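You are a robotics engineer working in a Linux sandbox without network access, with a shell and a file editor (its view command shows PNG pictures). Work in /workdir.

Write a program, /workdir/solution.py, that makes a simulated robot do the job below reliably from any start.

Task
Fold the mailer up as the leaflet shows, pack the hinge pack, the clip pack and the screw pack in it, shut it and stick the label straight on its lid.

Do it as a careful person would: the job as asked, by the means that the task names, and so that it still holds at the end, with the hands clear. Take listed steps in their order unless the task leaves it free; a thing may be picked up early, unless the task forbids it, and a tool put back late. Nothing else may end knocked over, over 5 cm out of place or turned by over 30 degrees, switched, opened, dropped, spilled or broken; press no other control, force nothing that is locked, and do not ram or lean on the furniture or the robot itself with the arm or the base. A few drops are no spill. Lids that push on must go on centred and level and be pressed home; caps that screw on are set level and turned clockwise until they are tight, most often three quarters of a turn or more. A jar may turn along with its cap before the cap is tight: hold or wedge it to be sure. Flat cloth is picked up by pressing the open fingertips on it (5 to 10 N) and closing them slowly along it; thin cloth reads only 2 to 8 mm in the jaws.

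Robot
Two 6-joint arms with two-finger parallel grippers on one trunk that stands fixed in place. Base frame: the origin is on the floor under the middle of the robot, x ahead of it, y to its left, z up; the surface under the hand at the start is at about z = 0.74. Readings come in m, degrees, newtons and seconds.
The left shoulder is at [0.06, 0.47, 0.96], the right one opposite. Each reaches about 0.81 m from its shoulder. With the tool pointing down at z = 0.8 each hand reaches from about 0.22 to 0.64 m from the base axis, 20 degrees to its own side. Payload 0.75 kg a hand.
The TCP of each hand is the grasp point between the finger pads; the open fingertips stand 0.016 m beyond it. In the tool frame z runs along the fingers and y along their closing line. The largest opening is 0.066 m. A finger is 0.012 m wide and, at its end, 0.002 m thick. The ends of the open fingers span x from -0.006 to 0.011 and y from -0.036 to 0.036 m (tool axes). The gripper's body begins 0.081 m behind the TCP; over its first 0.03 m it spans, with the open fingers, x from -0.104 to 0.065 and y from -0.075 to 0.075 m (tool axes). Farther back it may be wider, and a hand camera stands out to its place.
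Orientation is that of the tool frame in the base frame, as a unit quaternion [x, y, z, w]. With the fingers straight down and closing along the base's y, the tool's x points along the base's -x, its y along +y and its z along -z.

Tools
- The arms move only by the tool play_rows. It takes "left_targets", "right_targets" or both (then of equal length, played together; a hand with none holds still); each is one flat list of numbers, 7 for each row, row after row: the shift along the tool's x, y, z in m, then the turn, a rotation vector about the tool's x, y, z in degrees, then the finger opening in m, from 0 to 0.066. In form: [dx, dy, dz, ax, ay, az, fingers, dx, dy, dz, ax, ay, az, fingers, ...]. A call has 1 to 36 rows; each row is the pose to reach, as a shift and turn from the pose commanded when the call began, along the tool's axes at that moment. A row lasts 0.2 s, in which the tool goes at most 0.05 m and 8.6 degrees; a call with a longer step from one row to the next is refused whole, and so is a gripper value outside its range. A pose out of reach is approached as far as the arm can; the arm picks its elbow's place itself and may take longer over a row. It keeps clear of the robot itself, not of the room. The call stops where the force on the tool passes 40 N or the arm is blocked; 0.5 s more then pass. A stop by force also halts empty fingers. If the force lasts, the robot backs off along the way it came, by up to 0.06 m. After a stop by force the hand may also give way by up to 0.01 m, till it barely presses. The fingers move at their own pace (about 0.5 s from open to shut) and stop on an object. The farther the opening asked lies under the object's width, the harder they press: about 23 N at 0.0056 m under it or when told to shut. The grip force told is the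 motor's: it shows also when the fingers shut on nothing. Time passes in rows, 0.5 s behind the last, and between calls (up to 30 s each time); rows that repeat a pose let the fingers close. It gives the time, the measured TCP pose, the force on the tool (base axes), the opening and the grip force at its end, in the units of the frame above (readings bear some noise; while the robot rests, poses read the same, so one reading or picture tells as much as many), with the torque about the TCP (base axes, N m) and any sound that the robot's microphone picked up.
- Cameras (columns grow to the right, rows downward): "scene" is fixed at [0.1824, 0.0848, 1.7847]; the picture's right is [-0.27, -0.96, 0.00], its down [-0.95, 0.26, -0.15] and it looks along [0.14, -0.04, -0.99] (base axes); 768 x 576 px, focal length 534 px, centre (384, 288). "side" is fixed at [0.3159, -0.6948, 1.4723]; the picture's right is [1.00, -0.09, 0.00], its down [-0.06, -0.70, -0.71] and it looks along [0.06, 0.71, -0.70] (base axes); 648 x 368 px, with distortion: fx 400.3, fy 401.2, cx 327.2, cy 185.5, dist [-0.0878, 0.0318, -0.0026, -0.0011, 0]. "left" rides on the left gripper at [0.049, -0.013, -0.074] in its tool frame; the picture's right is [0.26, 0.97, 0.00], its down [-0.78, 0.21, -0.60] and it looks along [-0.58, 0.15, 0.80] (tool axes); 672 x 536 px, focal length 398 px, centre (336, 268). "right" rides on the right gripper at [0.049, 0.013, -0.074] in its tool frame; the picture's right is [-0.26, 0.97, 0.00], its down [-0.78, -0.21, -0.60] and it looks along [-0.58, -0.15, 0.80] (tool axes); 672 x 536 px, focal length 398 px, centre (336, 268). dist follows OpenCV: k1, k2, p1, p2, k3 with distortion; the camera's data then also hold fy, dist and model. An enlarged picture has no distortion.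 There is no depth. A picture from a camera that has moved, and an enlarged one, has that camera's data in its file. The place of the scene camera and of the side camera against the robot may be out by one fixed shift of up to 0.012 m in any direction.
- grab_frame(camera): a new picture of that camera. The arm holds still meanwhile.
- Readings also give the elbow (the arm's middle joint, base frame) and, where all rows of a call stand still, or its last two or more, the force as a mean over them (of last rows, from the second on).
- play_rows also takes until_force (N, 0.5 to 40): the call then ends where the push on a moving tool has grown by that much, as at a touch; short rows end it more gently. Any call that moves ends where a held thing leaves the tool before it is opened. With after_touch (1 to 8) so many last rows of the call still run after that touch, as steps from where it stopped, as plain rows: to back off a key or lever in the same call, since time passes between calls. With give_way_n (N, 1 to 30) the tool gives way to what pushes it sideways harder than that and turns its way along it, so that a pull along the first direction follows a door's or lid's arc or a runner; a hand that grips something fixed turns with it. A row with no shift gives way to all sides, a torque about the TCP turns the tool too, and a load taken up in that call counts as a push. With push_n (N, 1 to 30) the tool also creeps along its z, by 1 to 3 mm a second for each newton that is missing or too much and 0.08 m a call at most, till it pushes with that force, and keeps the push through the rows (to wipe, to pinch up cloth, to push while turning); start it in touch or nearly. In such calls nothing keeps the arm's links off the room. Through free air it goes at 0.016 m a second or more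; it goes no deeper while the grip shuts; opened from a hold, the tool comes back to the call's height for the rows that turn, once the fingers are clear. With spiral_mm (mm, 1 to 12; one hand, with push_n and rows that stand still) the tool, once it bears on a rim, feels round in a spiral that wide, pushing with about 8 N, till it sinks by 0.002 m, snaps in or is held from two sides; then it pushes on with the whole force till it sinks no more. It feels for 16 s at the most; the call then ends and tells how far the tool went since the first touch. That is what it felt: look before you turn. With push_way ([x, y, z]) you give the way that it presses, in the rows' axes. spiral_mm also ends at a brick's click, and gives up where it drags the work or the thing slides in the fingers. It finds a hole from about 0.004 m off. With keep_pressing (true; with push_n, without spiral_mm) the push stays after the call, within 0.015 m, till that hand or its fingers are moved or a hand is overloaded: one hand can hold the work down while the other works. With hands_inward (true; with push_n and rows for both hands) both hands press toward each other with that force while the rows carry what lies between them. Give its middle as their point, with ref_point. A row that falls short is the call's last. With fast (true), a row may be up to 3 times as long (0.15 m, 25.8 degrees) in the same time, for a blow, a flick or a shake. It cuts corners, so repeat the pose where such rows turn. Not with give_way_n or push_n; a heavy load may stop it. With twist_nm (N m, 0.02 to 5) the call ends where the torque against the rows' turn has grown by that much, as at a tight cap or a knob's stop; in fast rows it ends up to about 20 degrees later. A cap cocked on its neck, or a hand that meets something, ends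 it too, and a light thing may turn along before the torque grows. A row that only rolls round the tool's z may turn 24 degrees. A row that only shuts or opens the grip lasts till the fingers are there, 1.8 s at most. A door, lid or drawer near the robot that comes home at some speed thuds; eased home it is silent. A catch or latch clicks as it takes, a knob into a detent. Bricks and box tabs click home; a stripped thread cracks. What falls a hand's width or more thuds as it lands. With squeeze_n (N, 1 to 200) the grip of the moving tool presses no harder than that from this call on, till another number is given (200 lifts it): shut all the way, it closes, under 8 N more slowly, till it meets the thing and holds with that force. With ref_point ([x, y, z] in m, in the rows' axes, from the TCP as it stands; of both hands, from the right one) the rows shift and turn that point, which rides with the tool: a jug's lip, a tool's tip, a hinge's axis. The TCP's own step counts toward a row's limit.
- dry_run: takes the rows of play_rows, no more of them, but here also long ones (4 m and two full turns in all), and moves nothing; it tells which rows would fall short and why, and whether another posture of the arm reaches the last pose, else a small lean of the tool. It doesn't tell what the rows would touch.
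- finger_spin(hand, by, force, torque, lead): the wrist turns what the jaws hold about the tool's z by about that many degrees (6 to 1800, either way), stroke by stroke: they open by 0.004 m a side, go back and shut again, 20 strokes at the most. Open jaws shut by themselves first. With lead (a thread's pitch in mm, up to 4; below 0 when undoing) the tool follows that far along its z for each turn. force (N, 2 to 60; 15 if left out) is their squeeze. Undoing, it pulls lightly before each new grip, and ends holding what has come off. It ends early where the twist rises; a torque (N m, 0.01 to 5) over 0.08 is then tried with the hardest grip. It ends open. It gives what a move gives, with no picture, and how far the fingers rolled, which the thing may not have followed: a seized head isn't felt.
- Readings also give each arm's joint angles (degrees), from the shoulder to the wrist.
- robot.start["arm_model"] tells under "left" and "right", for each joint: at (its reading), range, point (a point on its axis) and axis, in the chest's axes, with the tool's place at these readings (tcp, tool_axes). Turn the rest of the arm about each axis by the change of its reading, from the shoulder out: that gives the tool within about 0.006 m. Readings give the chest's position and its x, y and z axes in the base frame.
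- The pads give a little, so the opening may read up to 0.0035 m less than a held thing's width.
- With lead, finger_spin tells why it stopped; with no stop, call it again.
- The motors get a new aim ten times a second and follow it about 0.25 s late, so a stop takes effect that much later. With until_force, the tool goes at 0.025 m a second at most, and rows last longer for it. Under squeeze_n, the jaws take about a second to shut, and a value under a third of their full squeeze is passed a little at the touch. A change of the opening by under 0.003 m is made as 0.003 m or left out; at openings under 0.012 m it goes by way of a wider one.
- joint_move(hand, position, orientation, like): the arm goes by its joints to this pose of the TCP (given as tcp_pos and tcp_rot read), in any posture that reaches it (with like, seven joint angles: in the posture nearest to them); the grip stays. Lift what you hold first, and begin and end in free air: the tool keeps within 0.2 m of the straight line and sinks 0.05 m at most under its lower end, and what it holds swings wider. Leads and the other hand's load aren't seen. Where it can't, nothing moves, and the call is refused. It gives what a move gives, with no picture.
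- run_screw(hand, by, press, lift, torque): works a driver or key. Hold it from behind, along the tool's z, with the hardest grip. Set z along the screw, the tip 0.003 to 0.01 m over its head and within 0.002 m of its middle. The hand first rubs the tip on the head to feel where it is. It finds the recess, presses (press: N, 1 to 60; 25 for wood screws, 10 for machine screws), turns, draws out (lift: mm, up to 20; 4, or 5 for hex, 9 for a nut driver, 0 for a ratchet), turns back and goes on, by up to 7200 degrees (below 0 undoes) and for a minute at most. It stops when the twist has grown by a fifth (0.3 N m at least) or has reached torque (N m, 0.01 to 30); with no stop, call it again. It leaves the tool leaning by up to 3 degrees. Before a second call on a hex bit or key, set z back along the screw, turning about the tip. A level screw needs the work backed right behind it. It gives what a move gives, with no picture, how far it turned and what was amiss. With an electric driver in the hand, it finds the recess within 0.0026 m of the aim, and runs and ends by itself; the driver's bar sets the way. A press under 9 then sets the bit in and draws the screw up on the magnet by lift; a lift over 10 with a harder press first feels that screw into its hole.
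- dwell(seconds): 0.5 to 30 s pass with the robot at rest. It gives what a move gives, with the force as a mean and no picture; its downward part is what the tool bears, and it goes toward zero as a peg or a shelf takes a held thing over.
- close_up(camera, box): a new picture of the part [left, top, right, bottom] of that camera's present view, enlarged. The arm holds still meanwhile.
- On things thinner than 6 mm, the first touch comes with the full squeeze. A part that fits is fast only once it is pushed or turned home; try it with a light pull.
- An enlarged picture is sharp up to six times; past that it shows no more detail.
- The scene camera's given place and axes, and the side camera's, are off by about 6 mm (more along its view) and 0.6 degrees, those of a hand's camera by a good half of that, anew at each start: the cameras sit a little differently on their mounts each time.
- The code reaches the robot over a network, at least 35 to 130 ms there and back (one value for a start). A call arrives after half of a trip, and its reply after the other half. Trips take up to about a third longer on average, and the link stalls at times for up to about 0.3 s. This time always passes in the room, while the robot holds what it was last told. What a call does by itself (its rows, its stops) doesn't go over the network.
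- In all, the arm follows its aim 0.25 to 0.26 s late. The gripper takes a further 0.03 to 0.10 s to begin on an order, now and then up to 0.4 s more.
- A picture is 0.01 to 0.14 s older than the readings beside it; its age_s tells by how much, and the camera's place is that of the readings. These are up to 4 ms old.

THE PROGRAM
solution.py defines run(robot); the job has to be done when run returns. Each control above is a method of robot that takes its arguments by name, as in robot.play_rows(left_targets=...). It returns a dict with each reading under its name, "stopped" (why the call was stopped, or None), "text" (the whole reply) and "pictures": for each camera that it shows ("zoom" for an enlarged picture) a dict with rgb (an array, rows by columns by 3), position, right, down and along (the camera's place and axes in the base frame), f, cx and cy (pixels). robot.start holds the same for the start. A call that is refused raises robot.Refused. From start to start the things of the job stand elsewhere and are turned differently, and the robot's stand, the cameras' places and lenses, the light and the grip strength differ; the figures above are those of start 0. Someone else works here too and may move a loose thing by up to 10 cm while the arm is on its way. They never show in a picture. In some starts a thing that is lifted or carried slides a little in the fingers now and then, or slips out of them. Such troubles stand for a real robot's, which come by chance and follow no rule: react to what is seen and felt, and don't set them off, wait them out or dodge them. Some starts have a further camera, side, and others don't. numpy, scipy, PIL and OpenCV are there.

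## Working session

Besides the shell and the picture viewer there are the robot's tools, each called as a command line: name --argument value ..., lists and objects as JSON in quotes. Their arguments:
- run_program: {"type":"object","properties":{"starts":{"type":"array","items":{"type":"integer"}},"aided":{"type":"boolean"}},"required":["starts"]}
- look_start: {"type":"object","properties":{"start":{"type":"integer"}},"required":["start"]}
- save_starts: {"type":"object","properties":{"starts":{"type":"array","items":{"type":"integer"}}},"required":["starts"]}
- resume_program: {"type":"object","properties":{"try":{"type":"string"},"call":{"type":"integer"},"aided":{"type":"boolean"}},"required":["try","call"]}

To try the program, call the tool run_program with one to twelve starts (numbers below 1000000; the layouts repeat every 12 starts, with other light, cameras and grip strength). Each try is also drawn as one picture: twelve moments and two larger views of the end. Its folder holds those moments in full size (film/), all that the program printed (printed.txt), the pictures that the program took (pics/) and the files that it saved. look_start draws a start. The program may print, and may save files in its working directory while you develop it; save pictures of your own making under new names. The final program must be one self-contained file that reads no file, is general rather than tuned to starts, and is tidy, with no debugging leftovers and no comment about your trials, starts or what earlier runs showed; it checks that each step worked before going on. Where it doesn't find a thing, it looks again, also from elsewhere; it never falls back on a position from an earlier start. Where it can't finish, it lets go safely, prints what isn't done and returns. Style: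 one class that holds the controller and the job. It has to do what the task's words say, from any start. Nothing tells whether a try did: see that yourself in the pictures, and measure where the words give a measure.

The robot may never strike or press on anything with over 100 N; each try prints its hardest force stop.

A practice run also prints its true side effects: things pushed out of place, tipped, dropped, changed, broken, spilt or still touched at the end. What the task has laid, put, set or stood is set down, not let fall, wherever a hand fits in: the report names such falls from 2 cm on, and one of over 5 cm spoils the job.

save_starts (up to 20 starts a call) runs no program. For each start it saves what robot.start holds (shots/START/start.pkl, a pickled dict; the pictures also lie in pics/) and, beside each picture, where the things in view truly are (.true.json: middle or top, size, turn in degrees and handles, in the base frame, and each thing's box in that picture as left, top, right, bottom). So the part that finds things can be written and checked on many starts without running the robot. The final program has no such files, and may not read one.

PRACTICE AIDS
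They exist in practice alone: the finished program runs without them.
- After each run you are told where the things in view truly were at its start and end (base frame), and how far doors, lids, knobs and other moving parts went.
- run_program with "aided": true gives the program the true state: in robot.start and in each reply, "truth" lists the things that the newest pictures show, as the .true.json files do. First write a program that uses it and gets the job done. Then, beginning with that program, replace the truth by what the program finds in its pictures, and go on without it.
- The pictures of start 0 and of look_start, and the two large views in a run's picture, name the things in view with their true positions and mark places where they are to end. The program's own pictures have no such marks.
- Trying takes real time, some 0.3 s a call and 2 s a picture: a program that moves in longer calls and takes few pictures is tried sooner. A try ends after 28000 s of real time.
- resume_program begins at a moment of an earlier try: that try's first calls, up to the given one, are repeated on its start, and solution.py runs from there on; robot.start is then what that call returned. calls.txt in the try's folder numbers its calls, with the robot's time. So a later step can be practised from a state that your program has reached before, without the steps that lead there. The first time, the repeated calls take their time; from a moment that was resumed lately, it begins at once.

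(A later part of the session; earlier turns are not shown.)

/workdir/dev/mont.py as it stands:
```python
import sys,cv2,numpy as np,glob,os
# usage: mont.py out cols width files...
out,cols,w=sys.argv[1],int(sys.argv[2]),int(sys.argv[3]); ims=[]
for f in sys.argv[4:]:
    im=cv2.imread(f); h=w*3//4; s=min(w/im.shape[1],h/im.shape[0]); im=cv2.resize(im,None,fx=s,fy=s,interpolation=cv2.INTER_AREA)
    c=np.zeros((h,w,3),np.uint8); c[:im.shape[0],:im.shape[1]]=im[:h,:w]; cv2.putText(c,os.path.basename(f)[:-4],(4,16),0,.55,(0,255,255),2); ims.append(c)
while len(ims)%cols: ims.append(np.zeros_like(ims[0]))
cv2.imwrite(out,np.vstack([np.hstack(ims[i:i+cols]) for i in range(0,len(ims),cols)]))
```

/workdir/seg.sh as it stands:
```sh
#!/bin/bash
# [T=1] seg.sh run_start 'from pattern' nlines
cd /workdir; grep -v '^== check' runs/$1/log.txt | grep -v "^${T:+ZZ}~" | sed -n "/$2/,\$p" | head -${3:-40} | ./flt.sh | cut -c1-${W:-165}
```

```bash
cd /workdir && T=1 W=190 ./seg.sh 116_start84 '===== the back wall 0' 70; cat flt.sh; cat pic.sh
```

```text
===== the back wall 0 233 314.3
~ 235 t=319.4 r p=[201.4  -9.9  14.1] e=[-0.6  0.1  0.1] F=[0. 0. 0.] op=66
~ 236 t=321.4 r p=[203.  -11.8   4.1] e=[ 1.  -1.8 -1.9] F=[  0.   0. -22.] op=65
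~ 238 t=324.8 l p=[-80.3 156.5  83.5] e=[-0.3 -0.3  0.5] F=[0. 0. 0.] op=0 | r p=[203.  -11.8   4.1] e=[ 1.  -1.8 -1.9] F=[  0.   0. -22.] op=65
~ 240 t=333.6 l p=[-83.1 -31.3 101.9] e=[-3.1 -1.1 -0. ] F=[ 0.  -0.8 -0.6] op=0 | r p=[202.7 -12.    4. ] e=[ 0.7 -2.  -2. ] F=[  0.    0.6 -22. ] op=66
held t=343.1 l p=[-83.4 -32.7 101.9] err=[-3.4 -2.5 -0.1] rot=[ 0.6  0.5 -0.8] op=0.0
~ 242 t=347.1 l p=[-81.6 108.5 119.2] e=[-1.6 -0.1 -1.4] F=[0. 0. 0.] op=0 | r p=[202.8 -12.2   4.2] e=[ 0.8 -2.2 -1.8] F=[  0.   0. -22.] op=65
~ 243 t=348.5 l p=[-147.6  129.6  132.2] e=[-1.8  0.3 -0.1] F=[0. 0. 0.] op=0 | r p=[202.8 -12.2   4.2] e=[ 0.8 -2.2 -1.8] F=[  0.   0. -22.] op=65
~ 245 t=351.1 l p=[-70.9  85.1  62.5] e=[-0.9 -0.9 -0.3] F=[0. 0. 0.] op=0 | r p=[202.8 -12.2   4.1] e=[ 0.8 -2.2 -1.9] F=[  0.   0. -22.] op=65
~ 246 t=355.1 l p=[-75.3  -4.5  33.3] e=[-5.3 -0.5 -3.8] F=[ 0.  -0.9 -1.7] op=0 | r p=[203.2 -12.2   4. ] e=[ 1.2 -2.2 -2. ] F=[  0.    0.7 -22. ] op=66
  more -3.4 -0.6
~ 247 t=356.1 l p=[-75.3  -4.6  33.3] e=[-5.3 -0.6 -3.8] F=[ 0.  -0.6 -1.1] op=0 | r p=[203.3 -12.2   4. ] e=[ 1.3 -2.2 -2. ] F=[  0.    0.5 -22. ] op=66
  more -3.5 -1.3
~ 248 t=357.1 l p=[-73.9  -4.4  34.4] e=[-3.9 -0.4 -2.7] F=[ 0.  -0.2 -0.6] op=0 | r p=[203.3 -12.3   4. ] e=[ 1.3 -2.3 -2. ] F=[  0.    0.2 -22. ] op=66
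  more -2.4 -1.5
~ 249 t=358.1 l p=[-73.8  -4.6  34.7] e=[-3.8 -0.6 -2.4] F=[ 0.  -0.1 -0.4] op=0 | r p=[203.3 -12.3   4. ] e=[ 1.3 -2.3 -2. ] F=[  0.    0.1 -22. ] op=66
held t=367.6 l p=[-73.2  -4.1  36.5] err=[-3.2 -0.1 -0.6] rot=[ 0.7  0.6 -0.7] op=0.0
~ 251 t=370.2 l p=[-71.5  71.9  67.5] e=[-1.5  0.7  0.1] F=[0. 0. 0.] op=0 | r p=[203.5 -12.5   4. ] e=[ 1.5 -2.5 -2. ] F=[  0.  -0. -22.] op=65
~ 252 t=371.6 l p=[-125.2  102.7  102.3] e=[-2.6  0.4  0.8] F=[0. 0. 0.] op=0 | r p=[203.4 -12.4   4. ] e=[ 1.4 -2.4 -2. ] F=[  0.  -0. -22.] op=66
~ 253 t=374.2 r p=[201.5 -10.9  36.6] e=[-0.5 -0.9  0.6] F=[0. 0. 0.] op=66
     fit 0.23 [367.6  -9.1] -76.1 front=88 back=79
     fit 0.849 [337.6 -16.9] -73.6 front=91 back=69
===== the back wall 1 257 376.9
~ 259 t=386.3 l p=[-79.9 -16.9  11.7] e=[ 0.1 -2.9  0.7] F=[0. 0. 0.] op=0 | r p=[ 77.4 -14.9  12.6] e=[-2.6 -0.9  1.6] F=[0. 0. 0.] op=0
~ 260 t=387.2 l p=[-80.3 -13.4  10.4] e=[-0.3  0.6 -0.6] F=[0. 0. 0.] op=0 | r p=[ 80.8 -14.1   9.8] e=[ 0.8 -0.1 -1.2] F=[0. 0. 0.] op=0
~ 261 t=388.0 l p=[-81.9 -14.6  10.2] e=[-1.9 -0.6 -0.8] F=[0. 0. 0.] op=0 | r p=[ 80.7 -14.7   9.9] e=[ 0.7 -0.7 -1.1] F=[0. 0. 0.] op=0
~ 262 t=388.9 l p=[-80.5 -13.3  11.3] e=[-0.5  0.7  0.3] F=[0. 0. 0.] op=0 | r p=[ 79.4 -13.5  12.4] e=[-0.6  0.5  1.4] F=[0. 0. 0.] op=0
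~ 263 t=389.6 l p=[-79.4 -13.4  10.7] e=[ 0.6  0.6 -0.3] F=[0. 0. 0.] op=0 | r p=[ 80.5 -15.    9.5] e=[ 0.5 -1.  -1.5] F=[0. 0. 0.] op=0
~ 264 t=391.1 l p=[-80.1 -13.8   2.5] e=[-0.1  0.2 -0.5] F=[  0.   0. -12.] op=0 | r p=[ 80.6 -13.7   3.6] e=[0.6 0.3 0.6] F=[  0.   0. -12.] op=0
~ 265 t=393.3 l p=[-70.1  56.    1.9] e=[-1.2 -0.2 -1.1] F=[  0.6   3.4 -12. ] op=0 | r p=[87.7 13.   3.7] e=[3.1 2.1 0.7] F=[  0.4   3.1 -12. ] op=0
~ 266 t=394.3 l p=[-70.1  56.2   1.9] e=[-1.2 -0.  -1.1] F=[  0.6   3.4 -12. ] op=0 | r p=[87.7 13.1  3.7] e=[3.1 2.2 0.7] F=[ -0.    2.8 -12. ] op=0
~ 267 t=395.3 l p=[-70.   56.4   1.9] e=[-1.2  0.2 -1.1] F=[  0.6   3.4 -12. ] op=0 | r p=[87.8 13.1  3.6] e=[3.2 2.2 0.6] F=[ -0.4   2.6 -12. ] op=0
~ 268 t=396.3 l p=[-70.   56.5   1.9] e=[-1.2  0.3 -1.1] F=[  0.6   3.4 -12. ] op=0 | r p=[87.9 13.2  3.6] e=[3.3 2.3 0.6] F=[ -0.8   2.3 -12. ] op=0
~ 269 t=398.7 l p=[-67.4  57.4  33. ] e=[1.4 1.2 0. ] F=[0. 0. 0.] op=10 | r p=[86.2 13.8 33.5] e=[1.6 2.9 0.5] F=[0. 0. 0.] op=10
     fit 0.847 [384.8 -16.4] -85.6 front=90 back=65
~ 273 t=405.5 r p=[203.5 -10.5  12.5] e=[ 1.5 -0.5 -1.5] F=[0. 0. 0.] op=66
~ 274 t=406.3 r p=[201.   -9.9  13.9] e=[-1.   0.1 -0.1] F=[0. 0. 0.] op=66
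~ 275 t=407.1 r p=[201.7 -10.   14.8] e=[-0.3 -0.   0.8] F=[0. 0. 0.] op=66
~ 276 t=408.1 r p=[201.8  -8.7  14.1] e=[-0.2  1.3  0.1] F=[0. 0. 0.] op=66
~ 277 t=408.9 r p=[201.6 -11.6  13.4] e=[-0.4 -1.6 -0.6] F=[0. 0. 0.] op=66
~ 278 t=410.9 r p=[201.7 -12.1   3.7] e=[-0.3 -2.1 -2.3] F=[  0.   0. -22.] op=66
~ 280 t=414.2 l p=[-79.6 119.2 112.7] e=[ 0.4 -2.6 -1. ] F=[0. 0. 0.] op=0 | r p=[201.7 -12.2   3.7] e=[-0.3 -2.2 -2.3] F=[  0.   0. -22.] op=66
~ 281 t=415.0 l p=[-78.3 124.1 113.7] e=[1.7 2.3 0.1] F=[0. 0. 0.] op=0 | r p=[201.7 -12.2   3.7] e=[-0.3 -2.2 -2.3] F=[  0.   0. -22.] op=66
~ 282 t=415.8 l p=[-79.7 122.5 113.6] e=[ 0.3  0.6 -0.1] F=[0. 0. 0.] op=0 | r p=[201.7 -12.2   3.7] e=[-0.3 -2.2 -2.3] F=[  0.   0. -22.] op=66
~ 283 t=422.2 l p=[-82.1 -30.  101.8] e=[-2.1  0.2 -0.2] F=[ 0.  -0.8 -0.6] op=0 | r p=[201.3 -12.2   3.7] e=[-0.7 -2.2 -2.3] F=[  0.    0.6 -22. ] op=66
held t=431.8 l p=[-82.1 -31.8 102.1] err=[-2.1 -1.7  0.1] rot=[ 0.   0.7 -0.4] op=0.0
~ 285 t=435.8 l p=[-81.4 109.5 121.5] e=[-1.4  0.8  0.9] F=[0. 0. 0.] op=0 | r p=[201.4 -12.3   3.7] e=[-0.6 -2.3 -2.3] F=[  0.   0. -22.] op=66
~ 286 t=437.2 l p=[-149.4  133.   134.3] e=[-3.6  3.7  2. ] F=[0. 0. 0.] op=0 | r p=[201.4 -12.2   3.8] e=[-0.6 -2.2 -2.2] F=[  0.   0. -22.] op=66
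~ 288 t=439.8 l p=[-70.5  84.4  62.8] e=[-0.5 -1.6  0. ] F=[0. 0. 0.] op=0 | r p=[201.6 -12.1   3.7] e=[-0.4 -2.1 -2.3] F=[  0.   0. -22.] op=66
~ 289 t=444.0 l p=[-71.6  -5.4  37.2] e=[-1.6 -0.2  2.1] F=[ 0.  -0.9 -1.7] op=0 | r p=[201.5 -12.1   3.8] e=[-0.5 -2.1 -2.2] F=[  0.    0.7 -22. ] op=66
  more 1.7 0.3
~ 290 t=445.0 l p=[-71.9  -5.7  36.2] e=[-1.9 -0.4  1.1] F=[ 0. -1. -2.] op=0 | r p=[201.5 -12.1   3.8] e=[-0.5 -2.1 -2.2] F=[  0.    0.8 -22. ] op=66
held t=454.6 l p=[-71.9  -6.1  35.8] err=[-1.9 -0.8  0.8] rot=[ 0.9  0.3 -0.5] op=0.0
~ 292 t=457.2 l p=[-71.4  69.5  67.5] e=[-1.4  0.6 -0.5] F=[0. 0. 0.] op=0 | r p=[201.7 -12.4   3.8] e=[-0.3 -2.4 -2.2] F=[  0.  -0. -22.] op=66
~ 293 t=458.6 l p=[-122.5  102.7  102.6] e=[-0.6  2.1  0. ] F=[0. 0. 0.] op=0 | r p=[201.8 -12.3   3.8] e=[-0.2 -2.3 -2.2] F=[  0.  -0. -22.] op=66
~ 294 t=461.2 r p=[200.2 -11.5  36.9] e=[-1.8 -1.5  0.9] F=[0. 0. 0.] op=66
     fit 0.861 [359.9 -14.2] -78.9 front=90 back=80
===== the back wall 2 296 463.9
~ 298 t=470.2 l p=[-80.6 -14.9  11.1] e=[-0.6 -0.9  0.1] F=[0. 0. 0.] op=0 | r p=[ 79.1 -15.   11.1] e=[-0.9 -1.   0.1] F=[0. 0. 0.] op=0
~ 299 t=471.0 l p=[-82.  -13.7   9.5] e=[-2.   0.3 -1.5] F=[0. 0. 0.] op=0 | r p=[ 80.6 -15.6   9.6] e=[ 0.6 -1.6 -1.4] F=[0. 0. 0.] op=0
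~ 300 t=471.8 l p=[-79.6 -14.5  10.1] e=[ 0.4 -0.5 -0.9] F=[0. 0. 0.] op=0 | r p=[ 79.6 -12.3  12. ] e=[-0.4  1.7  1. ] F=[0. 0. 0.] op=0
~ 301 t=472.6 l p=[-79.3 -14.2  11.1] e=[ 0.7 -0.2  0.1] F=[0. 0. 0.] op=0 | r p=[ 80.2 -14.   11.8] e=[ 0.2 -0.   0.8] F=[0. 0. 0.] op=0
~ 302 t=473.3 r p=[ 80.9 -14.5   9.8] e=[ 0.9 -0.5 -1.2] F=[0. 0. 0.] op=0
~ 303 t=474.7 l p=[-80.6 -14.1   2.3] e=[-0.6 -0.1 -0.7] F=[  0.   0. -12.] op=0 | r p=[ 80.9 -13.8   3.6] e=[0.9 0.2 0.6] F=[  0.   0. -12.] op=0
~ 304 t=476.5 l p=[-78.1  24.2   2. ] e=[-2.7 -3.  -1. ] F=[  0.4   3.3 -12. ] op=0 | r p=[82.9 -2.4  3.5] e=[1.3 1.2 0.5] F=[  0.2   2.6 -12. ] op=0
~ 305 t=477.5 l p=[-78.1  28.1   1.8] e=[-2.7  1.  -1.2] F=[  1.2   4.1 -12. ] op=0 | r p=[82.9 -1.9  3.4] e=[1.3 1.7 0.4] F=[  0.2   2.6 -12. ] op=0
~ 306 t=479.9 l p=[-75.7  29.2  33.3] e=[-0.3  2.1  0.3] F=[0. 0. 0.] op=10 | r p=[80.9 -0.5 35.6] e=[-0.7  3.1  2.6] F=[0. 0. 0.] op=10
     fit 0.862 [385.2 -15. ] -86.9 front=90 back=77
~ 310 t=489.0 r p=[201.3 -11.3  14.1] e=[-0.7 -1.3  0.1] F=[0. 0. 0.] op=66
~ 311 t=489.8 r p=[202.9 -10.3  12.8] e=[ 0.9 -0.3 -1.2] F=[0. 0. 0.] op=66
#!/bin/bash
sed -E 's/ [LR](be|fe|ow)=(89|90|91)//g; s/ [LR]iw=(98|99)//g; s/ [LR]wt=(80|81)//g; s/ (bw|fw)=(88|89|90)//g; s/ [LR]iw=(8[4-9]|9[0-7])//g; s/ [LR]wt=(8[2-9]|9[0-5])//g; s/ tilt 0//; s/lidwing/w/g' | cut -c1-${W:-200}
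#!/bin/bash
# pic.sh run_start cols width glob... -> tmp/a.png
cd /workdir/runs/$1; c=$2; w=$3; shift 3; python3 ../../dev/mont.py ../../tmp/a.png $c $w $(for g in "$@"; do ls $g 2>/dev/null; done)
```

```bash
cd /workdir && for r in runs/11[346]_start* runs/108_start*; do echo -n "$(basename $r): "; awk '/^===== the back wall 0/{f=1} /^===== the left ears 0/{f=0} /^===== the back wall 1/{f=0} f&&/fit /{l=$0} END{print l}' $r/log.txt; done
```

```text
113_start56:      fit 0.854 [385.8 -14.9] -88.0 front=93 back=88
113_start59:      fit 0.966 [385.5 -14.5] -88.5 front=90 back=88
113_start60:      fit 0.836 [383.  -16.7] -85.3 front=93 back=87
113_start61:      fit 0.944 [386.4 -15.3] -89.8 front=91 back=87
113_start62:      fit 0.822 [372.8 -14.9] -86.2 front=92 back=83
113_start63:      fit 0.928 [385.2 -14.7] -88.1 front=91 back=87
113_start64:      fit 0.846 [387.2 -15.8] -88.2 front=94 back=87
113_start65:      fit 0.778 [379.6 -17.5] -86.3 front=93 back=89
113_start66:      fit 0.956 [384.9 -15.5] -87.6 front=90 back=88
113_start67:      fit 0.955 [383.7 -13.4] -88.1 front=91 back=88
113_start69:      fit 0.945 [382.  -15.4] -88.9 front=91 back=89
113_start70:      fit 0.843 [384.9 -18.7] -87.5 front=93 back=87
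114_start71:      fit 0.938 [385.6 -14. ] -88.5 front=89 back=87
114_start72:      fit 0.963 [384.5 -13.1] -85.4 front=91 back=88
114_start73:      fit 0.885 [380.6 -16.2] -88.1 front=92 back=88
114_start74:      fit 0.932 [393.1 -13.4] -88.4 front=91 back=89
114_start75:      fit 0.915 [386.6 -16.6] -87.7 front=91 back=87
114_start76:      fit 0.867 [375.4 -11.5] -86.5 front=90 back=80
114_start77:      fit 0.844 [387.9 -14.5] -88.2 front=94 back=88
114_start78:      fit 0.862 [385.1 -16.6] -87.8 front=92 back=88
114_start79:      fit 0.889 [387.1 -14.6] -88.5 front=91 back=89
114_start80:      fit 0.868 [386.1 -19.2] -89.1 front=93 back=88
114_start81:      fit 0.904 [383.6 -14.6] -89.5 front=92 back=88
114_start82:      fit 0.973 [384.8 -16.4] -87.2 front=90 back=88
116_start83:      fit 0.847 [386.2 -14.1] -87.6 front=94 back=88
116_start84:      fit 0.849 [337.6 -16.9] -73.6 front=91 back=69
116_start85:      fit 0.3 [398.  -14.7] 98.2 front=81 back=85
116_start86:      fit 0.889 [382.1 -16.4] -87.7 front=91 back=87
116_start87:      fit 0.878 [386.  -18.9] -88.0 front=91 back=89
116_start88:      fit 0.917 [377.5 -13.6] -87.3 front=90 back=86
116_start89:      fit 0.95 [387.  -18.6] -88.8 front=91 back=88
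116_start90:      fit 0.825 [381.4 -15.9] -86.2 front=92 back=90
116_start91:      fit 0.882 [384.  -16.4] -88.8 front=92 back=88
116_start92:      fit 0.828 [346.1 -13.5] -77.8 front=90 back=70
116_start93:      fit 0.928 [381.6 -13.3] -88.1 front=90 back=87
116_start94:      fit 0.915 [382.6 -15.3] -87.2 front=90 back=87
108_start48:      fit 0.78 [360.7 -13.4] -81.4 front=93 back=78
108_start49:      fit 0.908 [384.8 -15.2] -90.4 front=94 back=88
108_start50:      fit 0.908 [380.1 -18.5] -87.5 front=92 back=88
108_start51:      fit 0.778 [383.8 -13.8] -88.3 front=94 back=89
108_start52:      fit 0.861 [383.2 -12.3] -88.7 front=94 back=86
108_start53:      fit 0.935 [380.8 -16.8] -87.7 front=91 back=88
108_start54:      fit 0.858 [375.1 -16.2] -86.9 front=93 back=88
108_start55:      fit 0.928 [376.2 -13.7] -88.1 front=93 back=88
108_start56:      fit 0.949 [384.  -15.4] -88.6 front=91 back=87
108_start57:      fit 0.894 [379.9 -13. ] -89.9 front=92 back=87
108_start58:      fit 0.926 [380.7 -16.5] -89.7 front=91 back=88
108_start59: 
```

```bash
cd /workdir && W=170 ./seg.sh 116_start85 '===== raising the lid 0' 80; ls runs/116_start85 | grep look.png | tr '\n' ' '
```

```text
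===== raising the lid 0 154 171.5
  more 5.4 0.9
  more -13.6 -1.4
  more -12.1 -1.5
crank 4.5 -0.0 2.1 [ 7.76 -1.53 11.46]
held t=235.4 l p=[-98.3   8.2 132.7] err=[-1.6 -1.8  0.4] rot=[ 0.3 -0.  -0.1] op=66.0
     fit 0.913 [345.  -15.5] -92.8 front=2 back=41
===== the front wall 0 191 245.5
     fit 0.922 [388.7 -17. ] -92.0 front=2 back=39
  more -31.9 -1.5
crank 6.5 -0.2 2.0 [-15.91  30.95   0.57]
  more 6.0 2.2
  more 4.3 3.8
  more 3.1 5.0
  more 2.0 5.0
held t=318.4 l p=[37.3  8.2 34.9] err=[ 1.9  0.1 -1.2] rot=[ 0.6  0.1 -0.5] op=66.0
     fit 0.874 [391.5 -16.4] -92.3 front=93 back=39
===== the back wall 0 243 327.5
  more -3.9 -0.6
  more -4.1 -1.3
held t=368.4 l p=[-80.7 -33.6 104.5] err=[-0.7 -3.4  2.5] rot=[ 0.3 -0.1  0.1] op=0.0
  more 7.5 1.6
  more 5.1 2.7
  more 3.1 3.4
  more 1.8 3.8
held t=394.4 l p=[-70.1  -9.4  40.7] err=[-0.1 -5.4  3.6] rot=[ 2.7  1.6 -3.1] op=0.0
     fit 0.724 [377.4 -14. ] -88.4 front=93 back=84
     fit 0.725 [377.4 -14.3] -88.4 front=93 back=83
     fit 0.529 [380.6 -14.3] -88.2 front=89 back=86
     fit 0.3 [398.  -14.7] 98.2 front=81 back=85
===== the back wall 1 282 403.8
  more 14.9 3.3
  more 10.5 5.0
held t=440.2 l p=[-69.8  -7.   40. ] err=[ 0.2 -1.8  5. ] rot=[ 3.1  1.  -2.5] op=0.0
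     fit 0.84 [375.  -14.3] -87.6 front=86 back=89
===== the left ears 0 301 449.9
  more -1.9 -0.2
  more -2.6 -0.6
  more -3.0 -0.9
  more -2.9 -1.3
held t=485.3 l p=[-64.2 -32.8  29.9] err=[1.2 0.2 0. ] rot=[ 0.1 -0.2 -0. ] op=0.0
held t=510.1 l p=[-66.8  33.2  27.1] err=[-1.4  1.5 -1.8] rot=[0.1 0.2 0.2] op=0.0
nudged t=521.4 l p=[-72.1  51.5  69.6] err=[-2.1  3.   0.2] rot=[ 0.2 -0.   0.3] op=0.0
nudged t=535.3 l p=[-74.4 -61.2  46.9] err=[ 1.6 -9.2 -0.8] rot=[-0.   0.3 -1. ] op=0.0
     fit 0.892 [374.2 -16.5] -86.7 front=93 back=89 frontEL=89 backEL=86
===== the left side wall 0 335 546.5
crank 4.0 0.3 1.3 [-1.48 -2.44 -0.33]
  more 3.1 1.4
  more 2.1 2.4
  more 1.9 3.3
  more 1.7 4.1
  more 5.5 3.0
  more 4.9 5.0
     fit 0.846 [377.2 -22.5] -88.7 front=90 back=75 outerL=31 topL=47 innerL=46
===== the left side wall 1 371 622.0
  more -3.5 -1.4
  more -3.9 -1.5
     fit 0.889 [375.4 -24.9] -88.6 front=91 back=72 outerL=52 topL=26 innerL=23
===== the left inner wall 0 394 665.8
     fit 0.889 [385.8 -17.5] -88.3 front=91 back=73
nudged t=698.4 l p=[-71.8  49.9  68.8] err=[-1.8  1.4 -0.6] rot=[-0.3  0.1 -0.1] op=0.0
nudged t=712.2 l p=[-73.8 -58.7  46.2] err=[ 2.2 -6.6 -1.5] rot=[-0.2  0.2 -0.6] op=0.0
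tip [-124.48    0.    103.18]
STOP 423 stopped in row 11 (left hand): the held thing left the tool; the commanded pose is now the measured one
STOP 424 stopped in row 3 (left hand): the held thing left the tool; the commanded pose is now the measured one
clicks 0
     fit 0.812 [389.8 -22.9] -92.2 front=89 back=80 outerL=50 topL=54 innerL=40
===== the left inner wall 1 446 764.9
nudged t=778.6 l p=[-72.   50.   70.1] err=[-2.   1.5  0.7] rot=[0.4 0.2 0.2] op=0.0
nudged t=791.9 l p=[-73.5 -58.8  45.3] err=[ 2.5 -6.7 -2.4] rot=[-0.4  0.1 -0.7] op=0.0
tip [-89.05   0.    81.68]
STOP 462 stopped in row 9 (left hand): the force on the tool passed its limit at 40 N (the readings are from after the stop); the commanded pose is now the measured one
Trouble with the left inner wall: stopped in row 9 (left hand): the force on the tool passed its limit at 40 N (the readings are from after the stop); the commanded pose 
     fit 0.882 [391.2 -24.6] -91.6 front=92 back=87 outerL=57 topL=39 innerL=17
===== the left inner wall 2 468 815.0
nudged t=832.5 l p=[-70.6  51.3  72.4] err=[-0.6  2.8  3. ] rot=[ 0.6 -0.1  0.3] op=0.0
nudged t=845.6 l p=[-73.6 -60.7  46.4] err=[ 2.4 -8.7 -1.3] rot=[-0.4  0.1 -0.7] op=0.0
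tip [-106.83    0.    102.7 ]
STOP 486 stopped in row 7 (left hand): the force on the tool passed its limit at 41 N (the readings are from after the stop); the commanded pose is now the measured one
Trouble with the left inner wall: stopped in row 7 (left hand): the force on the tool passed its limit at 41 N (the readings are from after the stop); the commanded pose 
s001_look.png s002_look.png s003_look.png s004_look.png s005_look.png s006_look.png s007_look.png s008_look.png s009_look.png s010_look.png s011_look.png s012_look.png s013_look.png s014_look.png s015_look.png s016_look.png 
```

```bash
cd /workdir && ./pic.sh 116_start85 3 520 s003_look.png s004_look.png s005_look.png s006_look.png s009_look.png s010_look.png; T=1 W=190 ./seg.sh 116_start85 '===== the back wall 0' 30
```

```text
===== the back wall 0 243 327.5
~ 245 t=332.5 r p=[200.5  -9.4  15.4] e=[-1.5  0.6  1.4] F=[0. 0. 0.] op=66
~ 246 t=333.3 r p=[203.1 -10.6  11.9] e=[ 1.1 -0.6 -2.1] F=[0. 0. 0.] op=66
~ 247 t=334.1 r p=[201.   -9.7  13.6] e=[-1.   0.3 -0.4] F=[0. 0. 0.] op=66
~ 248 t=334.9 r p=[202.3 -11.6  13.7] e=[ 0.3 -1.6 -0.3] F=[0. 0. 0.] op=66
~ 249 t=335.7 r p=[202.5 -10.   14.2] e=[ 0.5 -0.   0.2] F=[0. 0. 0.] op=66
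~ 250 t=337.7 r p=[202.8  -9.5   2.8] e=[ 0.8  0.5 -3.2] F=[  0.   0. -22.] op=66
~ 251 t=338.5 r p=[202.8  -9.5   2.8] e=[0.8 0.5 0. ] F=[  0.   0. -22.] op=66
~ 253 t=345.3 l p=[-76.7 165.7  72.8] e=[3.3 0.7 1.5] F=[0. 0. 0.] op=0 | r p=[202.8  -9.5   2.7] e=[ 0.8  0.5 -0.1] F=[  0.   0. -22.] op=66
~ 254 t=346.1 l p=[-81.5 167.6  71.7] e=[-1.5  2.6  0.3] F=[0. 0. 0.] op=0 | r p=[202.8  -9.4   2.7] e=[ 0.8  0.6 -0.1] F=[  0.   0. -22.] op=66
~ 255 t=347.0 l p=[-82.5 165.5  71.2] e=[-2.5  0.5 -0.1] F=[0. 0. 0.] op=0 | r p=[202.8  -9.4   2.7] e=[ 0.8  0.6 -0.1] F=[  0.   0. -22.] op=66
~ 256 t=347.8 l p=[-79.  163.1  70.6] e=[ 1.  -1.9 -0.7] F=[0. 0. 0.] op=0 | r p=[202.8  -9.4   2.7] e=[ 0.8  0.6 -0.1] F=[  0.   0. -22.] op=66
~ 258 t=356.8 l p=[-81.8 -35.1 102.1] e=[-1.8 -4.9  0.1] F=[ 0.  -0.8 -0.6] op=0 | r p=[202.9  -9.7   2.7] e=[ 0.9  0.3 -0.1] F=[  0.    0.6 -22. ] op=66
  more -3.9 -0.6
~ 259 t=357.8 l p=[-81.9 -35.2 101.8] e=[-1.9 -5.  -0.2] F=[ 0.  -0.3 -0.2] op=0 | r p=[202.9  -9.7   2.7] e=[ 0.9  0.3 -0.1] F=[  0.    0.2 -22. ] op=66
  more -4.1 -1.3
~ 260 t=358.8 l p=[-80.6 -33.3 103.6] e=[-0.6 -3.1  1.6] F=[0.  0.2 0.1] op=0 | r p=[202.9  -9.7   2.7] e=[ 0.9  0.3 -0.1] F=[  0.   -0.2 -22. ] op=66
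held t=368.4 l p=[-80.7 -33.6 104.5] err=[-0.7 -3.4  2.5] rot=[ 0.3 -0.1  0.1] op=0.0
~ 262 t=372.5 l p=[-79.1 106.7 121.3] e=[ 0.9 -2.   0.7] F=[0. 0. 0.] op=0 | r p=[203.   -9.6   2.7] e=[ 1.   0.4 -0.1] F=[  0.   0. -22.] op=66
~ 263 t=373.9 l p=[-147.   129.9  134.4] e=[-1.1  0.6  2.1] F=[0. 0. 0.] op=0 | r p=[202.9  -9.6   2.7] e=[ 0.9  0.4 -0.1] F=[  0.   0. -22.] op=66
~ 265 t=376.6 l p=[-68.9  86.   63.1] e=[ 1.1 -0.   0.3] F=[0. 0. 0.] op=0 | r p=[202.9  -9.6   2.7] e=[ 0.9  0.4 -0.1] F=[  0.   0. -22.] op=66
~ 266 t=380.9 l p=[-69.3  -1.5  44.4] e=[0.7 2.6 7.3] F=[ 0.  -0.9 -1.7] op=0 | r p=[202.9  -9.6   2.7] e=[ 0.9  0.4 -0.1] F=[  0.    0.7 -22. ] op=66
  more 7.5 1.6
~ 267 t=381.8 l p=[-69.3  -3.3  42.7] e=[0.7 0.7 5.6] F=[ 0.  -1.8 -3. ] op=0 | r p=[202.9  -9.6   2.8] e=[0.9 0.4 0. ] F=[  0.    1.5 -22. ] op=66
  more 5.1 2.7
~ 268 t=382.8 l p=[-69.4  -5.2  41.6] e=[ 0.6 -1.2  4.5] F=[ 0.  -2.4 -3.9] op=0 | r p=[203.   -9.6   2.8] e=[1.  0.4 0. ] F=[  0.    1.9 -22. ] op=66
  more 3.1 3.4
~ 269 t=383.8 l p=[-69.7  -7.8  41.9] e=[ 0.3 -3.8  4.8] F=[ 0.  -2.8 -4.4] op=0 | r p=[203.2  -9.4   2.7] e=[ 1.2  0.6 -0.1] F=[  0.    2.2 -22. ] op=66
  more 1.8 3.8
~ 270 t=384.8 l p=[-70.   -8.9  41.2] e=[ 0.  -4.8  4.1] F=[ 0.  -3.  -4.8] op=0 | r p=[203.4  -9.4   2.8] e=[ 1.4  0.6 -0. ] F=[  0.    2.4 -22. ] op=66
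```

View /workdir/tmp/a.png

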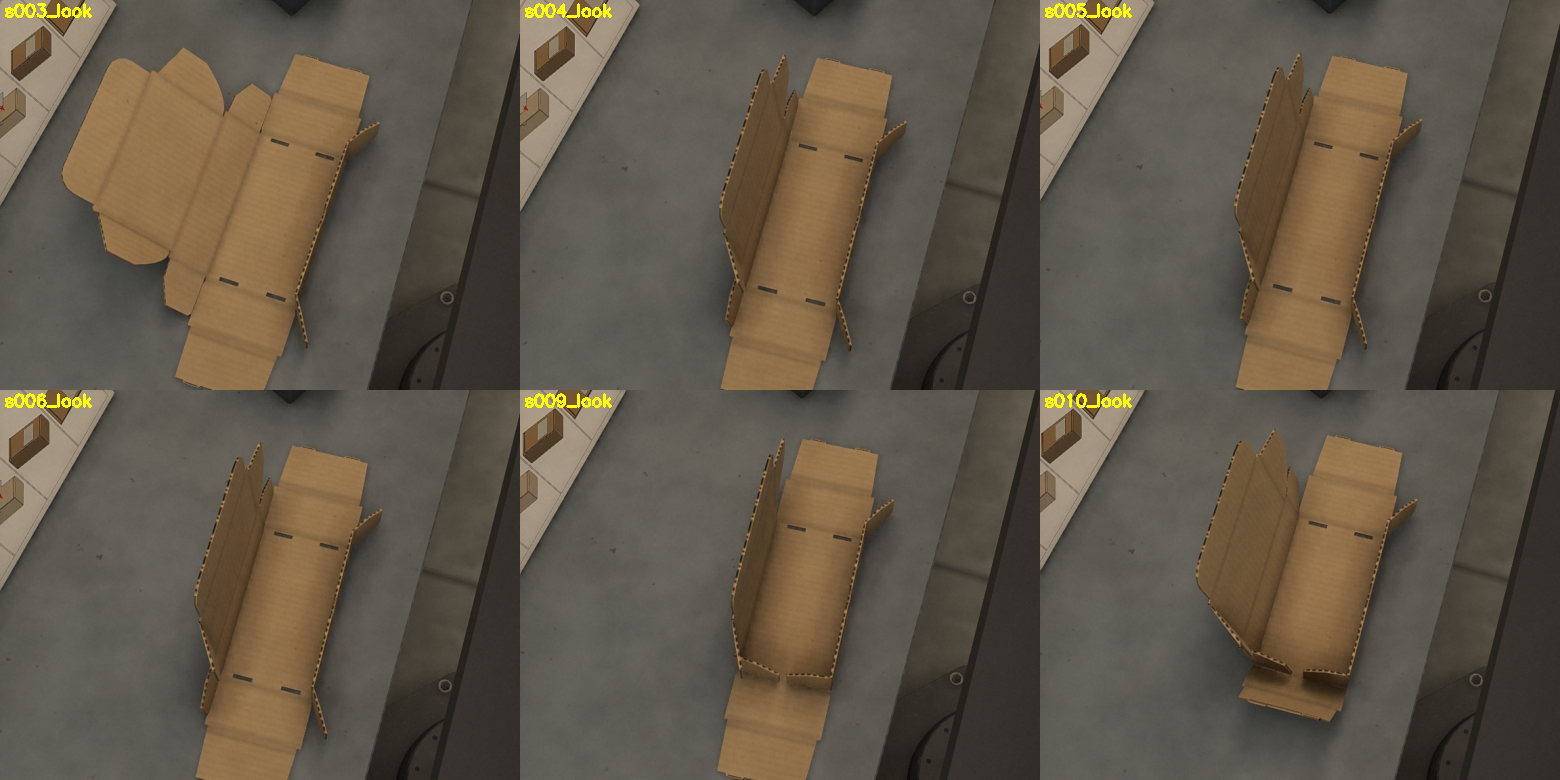

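```bash
cd /workdir && T=1 W=130 ./seg.sh 116_start85 '===== raising the lid 0' 30; for r in runs/11[346]_start* runs/108_start*; do echo -n "$(basename $r): "; awk '/^===== raising the lid 0/{f=1} f&&/  more/{m=m" "$2} f&&/^crank/{print $0, "|", m; exit}' $r/log.txt; done
```

```text
===== raising the lid 0 154 171.5
~ 156 t=175.8 r p=[ 67.7 176.9  10.6] e=[-2.3 -3.1 -0.4] F=[0. 0. 0.] op=0
~ 157 t=176.8 r p=[ 71.5 182.7  11.1] e=[1.5 2.7 0.1] F=[0. 0. 0.] op=0
~ 158 t=177.6 r p=[ 71.3 181.7  10.9] e=[ 1.3  1.7 -0.1] F=[0. 0. 0.] op=0
~ 159 t=178.4 r p=[ 69.5 178.4  11.2] e=[-0.5 -1.6  0.2] F=[0. 0. 0.] op=0
~ 160 t=179.1 r p=[ 69.6 177.8  11.3] e=[-0.4 -2.2  0.3] F=[0. 0. 0.] op=0
~ 161 t=181.1 r p=[ 69.4 179.2   4.5] e=[-0.6 -0.8  1.5] F=[  0.   0. -22.] op=0
~ 163 t=184.5 l p=[-109.6  179.6   11.2] e=[-0.6 -0.4  0.6] F=[0. 0. 0.] op=66 | r p=[ 69.4 179.1   4.4] e=[-0.6 -0.9  1.4] F=[  0
~ 164 t=185.9 l p=[-108.7  181.     4.6] e=[-0.7  1.  -0. ] F=[ 0.  0. -4.] op=66 | r p=[ 69.5 179.2   4.4] e=[-0.5 -0.8  1.4] F=[
~ 165 t=187.3 l p=[-97.7 176.8   4.9] e=[ 2.3 -3.2  0.3] F=[ 3.  -0.  -1.5] op=66 | r p=[ 69.4 179.1   4.4] e=[-0.6 -0.9  1.4] F=[
~ 166 t=188.3 l p=[-97.9 176.8   4.8] e=[ 2.1 -3.2  0.2] F=[ 3. -0. -5.] op=66 | r p=[ 69.4 179.2   4.4] e=[-0.6 -0.8  1.4] F=[ -2
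~ 167 t=189.4 l p=[-97.9 177.2   5.1] e=[ 2.1 -2.8  0.6] F=[ 4.5 -0.   0. ] op=66 | r p=[ 69.4 179.3   4.4] e=[-0.6 -0.7  1.4] F=[
~ 168 t=192.2 l p=[-93.3 178.6  25.3] e=[-3.1 -1.4 -4.4] F=[ 3.9 -0.  -1.1] op=66 | r p=[ 69.9 179.5   4.4] e=[-0.1 -0.5  1.4] F=[
  more 5.4 0.9
~ 169 t=193.5 l p=[-82.8 178.7  41.1] e=[ 7.4 -1.3 11.3] F=[ 4.4 -0.  -0.3] op=66 | r p=[ 69.8 179.5   4.4] e=[-0.2 -0.5  1.4] F=[
  more -13.6 -1.4
~ 170 t=194.5 l p=[-83.7 178.6  39.9] e=[ 6.5 -1.4 10.2] F=[ 3.2 -0.  -2.3] op=66 | r p=[ 69.9 179.5   4.5] e=[-0.1 -0.5  1.5] F=[
  more -12.1 -1.5
~ 171 t=195.5 l p=[-82.4 178.5  41.2] e=[ 7.8 -1.5 11.5] F=[ 3.1 -0.  -2.4] op=66 | r p=[ 69.9 179.5   4.5] e=[-0.1 -0.5  1.5] F=[
crank 4.5 -0.0 2.1 [ 7.76 -1.53 11.46]
~ 172 t=196.7 l p=[-109.9  180.7   31.6] e=[-0.9  0.7  1.8] F=[0. 0. 0.] op=66 | r p=[ 70.1 179.4   4.4] e=[ 0.1 -0.6  1.4] F=[ -0
~ 173 t=199.3 r p=[ 68.3 180.5  33.3] e=[-1.7  0.5  0.3] F=[0. 0. 0.] op=10
~ 175 t=205.1 r p=[ 23.4 -18.1  13.4] e=[-1.6 -2.1 -0.6] F=[0. 0. 0.] op=66
~ 176 t=205.9 r p=[ 22.1 -15.   14.8] e=[-2.9  1.   0.8] F=[0. 0. 0.] op=66
~ 177 t=206.7 r p=[ 26.2 -15.   14.7] e=[1.2 1.  0.7] F=[0. 0. 0.] op=66
~ 178 t=207.5 r p=[ 24.9 -16.3  14.2] e=[-0.1 -0.3  0.2] F=[0. 0. 0.] op=66
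~ 179 t=209.5 r p=[ 26.2 -16.5   6.4] e=[ 1.2 -0.5  0.4] F=[  0.   0. -22.] op=66
~ 181 t=213.8 l p=[-113.9  180.7   34.9] e=[-0.3  0.7  0.5] F=[0. 0. 0.] op=66 | r p=[ 26.2 -16.3   6.5] e=[ 1.2 -0.3  0.5] F=[  0
~ 182 t=214.9 l p=[-114.6  179.7   28.5] e=[-1.  -0.3  1.1] F=[ 0.  0. -3.] op=65 | r p=[ 26.2 -16.2   6.5] e=[ 1.2 -0.2  0.5] F=[
~ 183 t=217.1 l p=[-83.9 177.7  30.3] e=[ 3.7 -2.3 -0.2] F=[1. 0. 0.] op=66 | r p=[ 25.9 -16.2   6.7] e=[ 0.9 -0.2  0.7] F=[ -0.8 
113_start56: crank 4.5 -0.5 0.3 [-0.23 -0.61  0.89] | 
113_start59: crank 4.5 -0.4 1.3 [-1.41 -0.55 -2.04] |  6.6
113_start60: crank 4.5 -2.0 -1.2 [-2.38  1.1  -0.47] |  6.8
113_start61: crank 4.5 -0.5 1.4 [-1.66 -0.75 -1.06] | 
113_start62: crank 4.5 -0.4 2.5 [ 1.36 -2.82  2.39] | 
113_start63: crank 4.5 -2.5 0.4 [-1.77 -0.11 -1.15] |  3.5
113_start64: crank 4.5 -0.5 -0.8 [-2.28  0.15 -0.78] | 
113_start65: crank 4.5 -0.8 -0.7 [-2.03  0.87 -0.28] | 
113_start66: crank 4.5 -1.0 1.2 [-1.41  0.39 -0.79] | 
113_start67: crank 4.5 -1.1 0.1 [-0.33  1.16  1.55] |  3.5
113_start69: crank 4.5 -1.2 1.9 [-1.79  0.5  -1.49] | 
113_start70: crank 4.5 -2.5 1.1 [-2.81  1.25 -3.53] |  7.5 3.6 3.6
114_start71: crank 4.5 -0.4 -0.5 [-1.37  0.24 -0.06] |  4.7
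114_start72: crank 4.5 -1.8 -2.1 [-3.47  1.41 -0.32] |  4.9 3.9 3.2
114_start73: crank 4.5 -0.4 0.4 [-3.47  0.65 -5.15] |  6.2 6.0 5.8
114_start74: crank 4.5 -1.0 -1.6 [-3.59  1.61 -0.83] |  7.5
114_start75: crank 4.5 -1.7 0.2 [-1.21 -0.55  0.67] | 
114_start76: crank 4.5 -0.9 0.7 [-2.95 -1.77 -3.61] |  11.1 4.6
114_start77: crank 4.5 -0.4 0.6 [-0.74  0.24 -0.47] | 
114_start78: crank 4.5 -1.2 1.6 [ 0.09 -0.36  1.35] |  7.9
114_start79: crank 4.5 -2.0 -0.8 [-2.47  0.07 -0.19] | 
114_start80: crank 4.5 -0.3 1.1 [-1.18  0.23 -1.59] | 
114_start81: crank 4.5 -2.0 -0.0 [-1.02  1.14 -0.94] |  -4.2
114_start82: crank 4.5 -3.4 2.1 [-0.6   0.97  1.61] |  -4.5 -4.0
116_start83: crank 4.5 -0.6 -0.2 [-0.93  3.01 -0.06] |  5.8 4.3 3.5
116_start84: crank 4.5 -2.6 -0.6 [-1.65  0.12  0.22] | 
116_start85: crank 4.5 -0.0 2.1 [ 7.76 -1.53 11.46] |  5.4 -13.6 -12.1
116_start86: crank 4.5 -1.1 1.6 [-0.92 -1.13  0.15] | 
116_start87: crank 4.5 -1.0 -0.9 [1.57 0.29 4.37] |  -4.7 -4.6
116_start88: crank 4.5 -0.8 0.1 [-1.79 -0.95 -1.24] |  5.0
116_start89: crank 4.5 -0.4 2.4 [0.49 0.06 2.26] | 
116_start90: crank 4.5 -0.7 -0.9 [-2.05  0.18 -0.2 ] | 
116_start91: crank 4.5 -1.2 0.3 [-0.3  -0.67  1.86] | 
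116_start92: crank 4.5 -1.0 0.5 [-1.99 -1.05 -2.16] | 
116_start93: crank 4.5 -2.1 1.4 [-2.4  -0.51 -1.51] |  5.9
116_start94: crank 4.5 -2.2 1.0 [-2.52 -0.87 -1.91] | 
108_start48: crank 4.5 -2.2 -1.3 [-6.12  1.09 -6.59] | 
108_start49: crank 4.5 0.1 -0.7 [-4.2   1.91 -5.55] | 
108_start50: crank 4.5 -0.8 1.9 [-0.55 -0.91  0.91] | 
108_start51: crank 4.5 -1.1 -0.0 [-0.06 -0.48  1.38] | 
108_start52: crank 4.5 -0.8 0.8 [-4.38 -1.97 -6.79] | 
108_start53: crank 4.5 -0.6 0.5 [ 0.32 -0.78  1.65] | 
108_start54: crank 4.5 -0.6 -2.0 [-3.76  1.05 -0.95] | 
108_start55: crank 4.5 -0.9 -0.1 [-0.16 -0.71  2.39] | 
108_start56: crank 4.5 -0.7 0.5 [-2.76  0.15 -3.98] | 
108_start57: crank 4.5 -1.4 2.1 [-3.38 -0.19 -3.2 ] | 
108_start58: crank 4.5 -2.3 2.0 [-3.03 -0.67 -3.31] | 
108_start59: crank 4.5 -0.4 -0.0 [-0.72  1.15  0.25] | 
```

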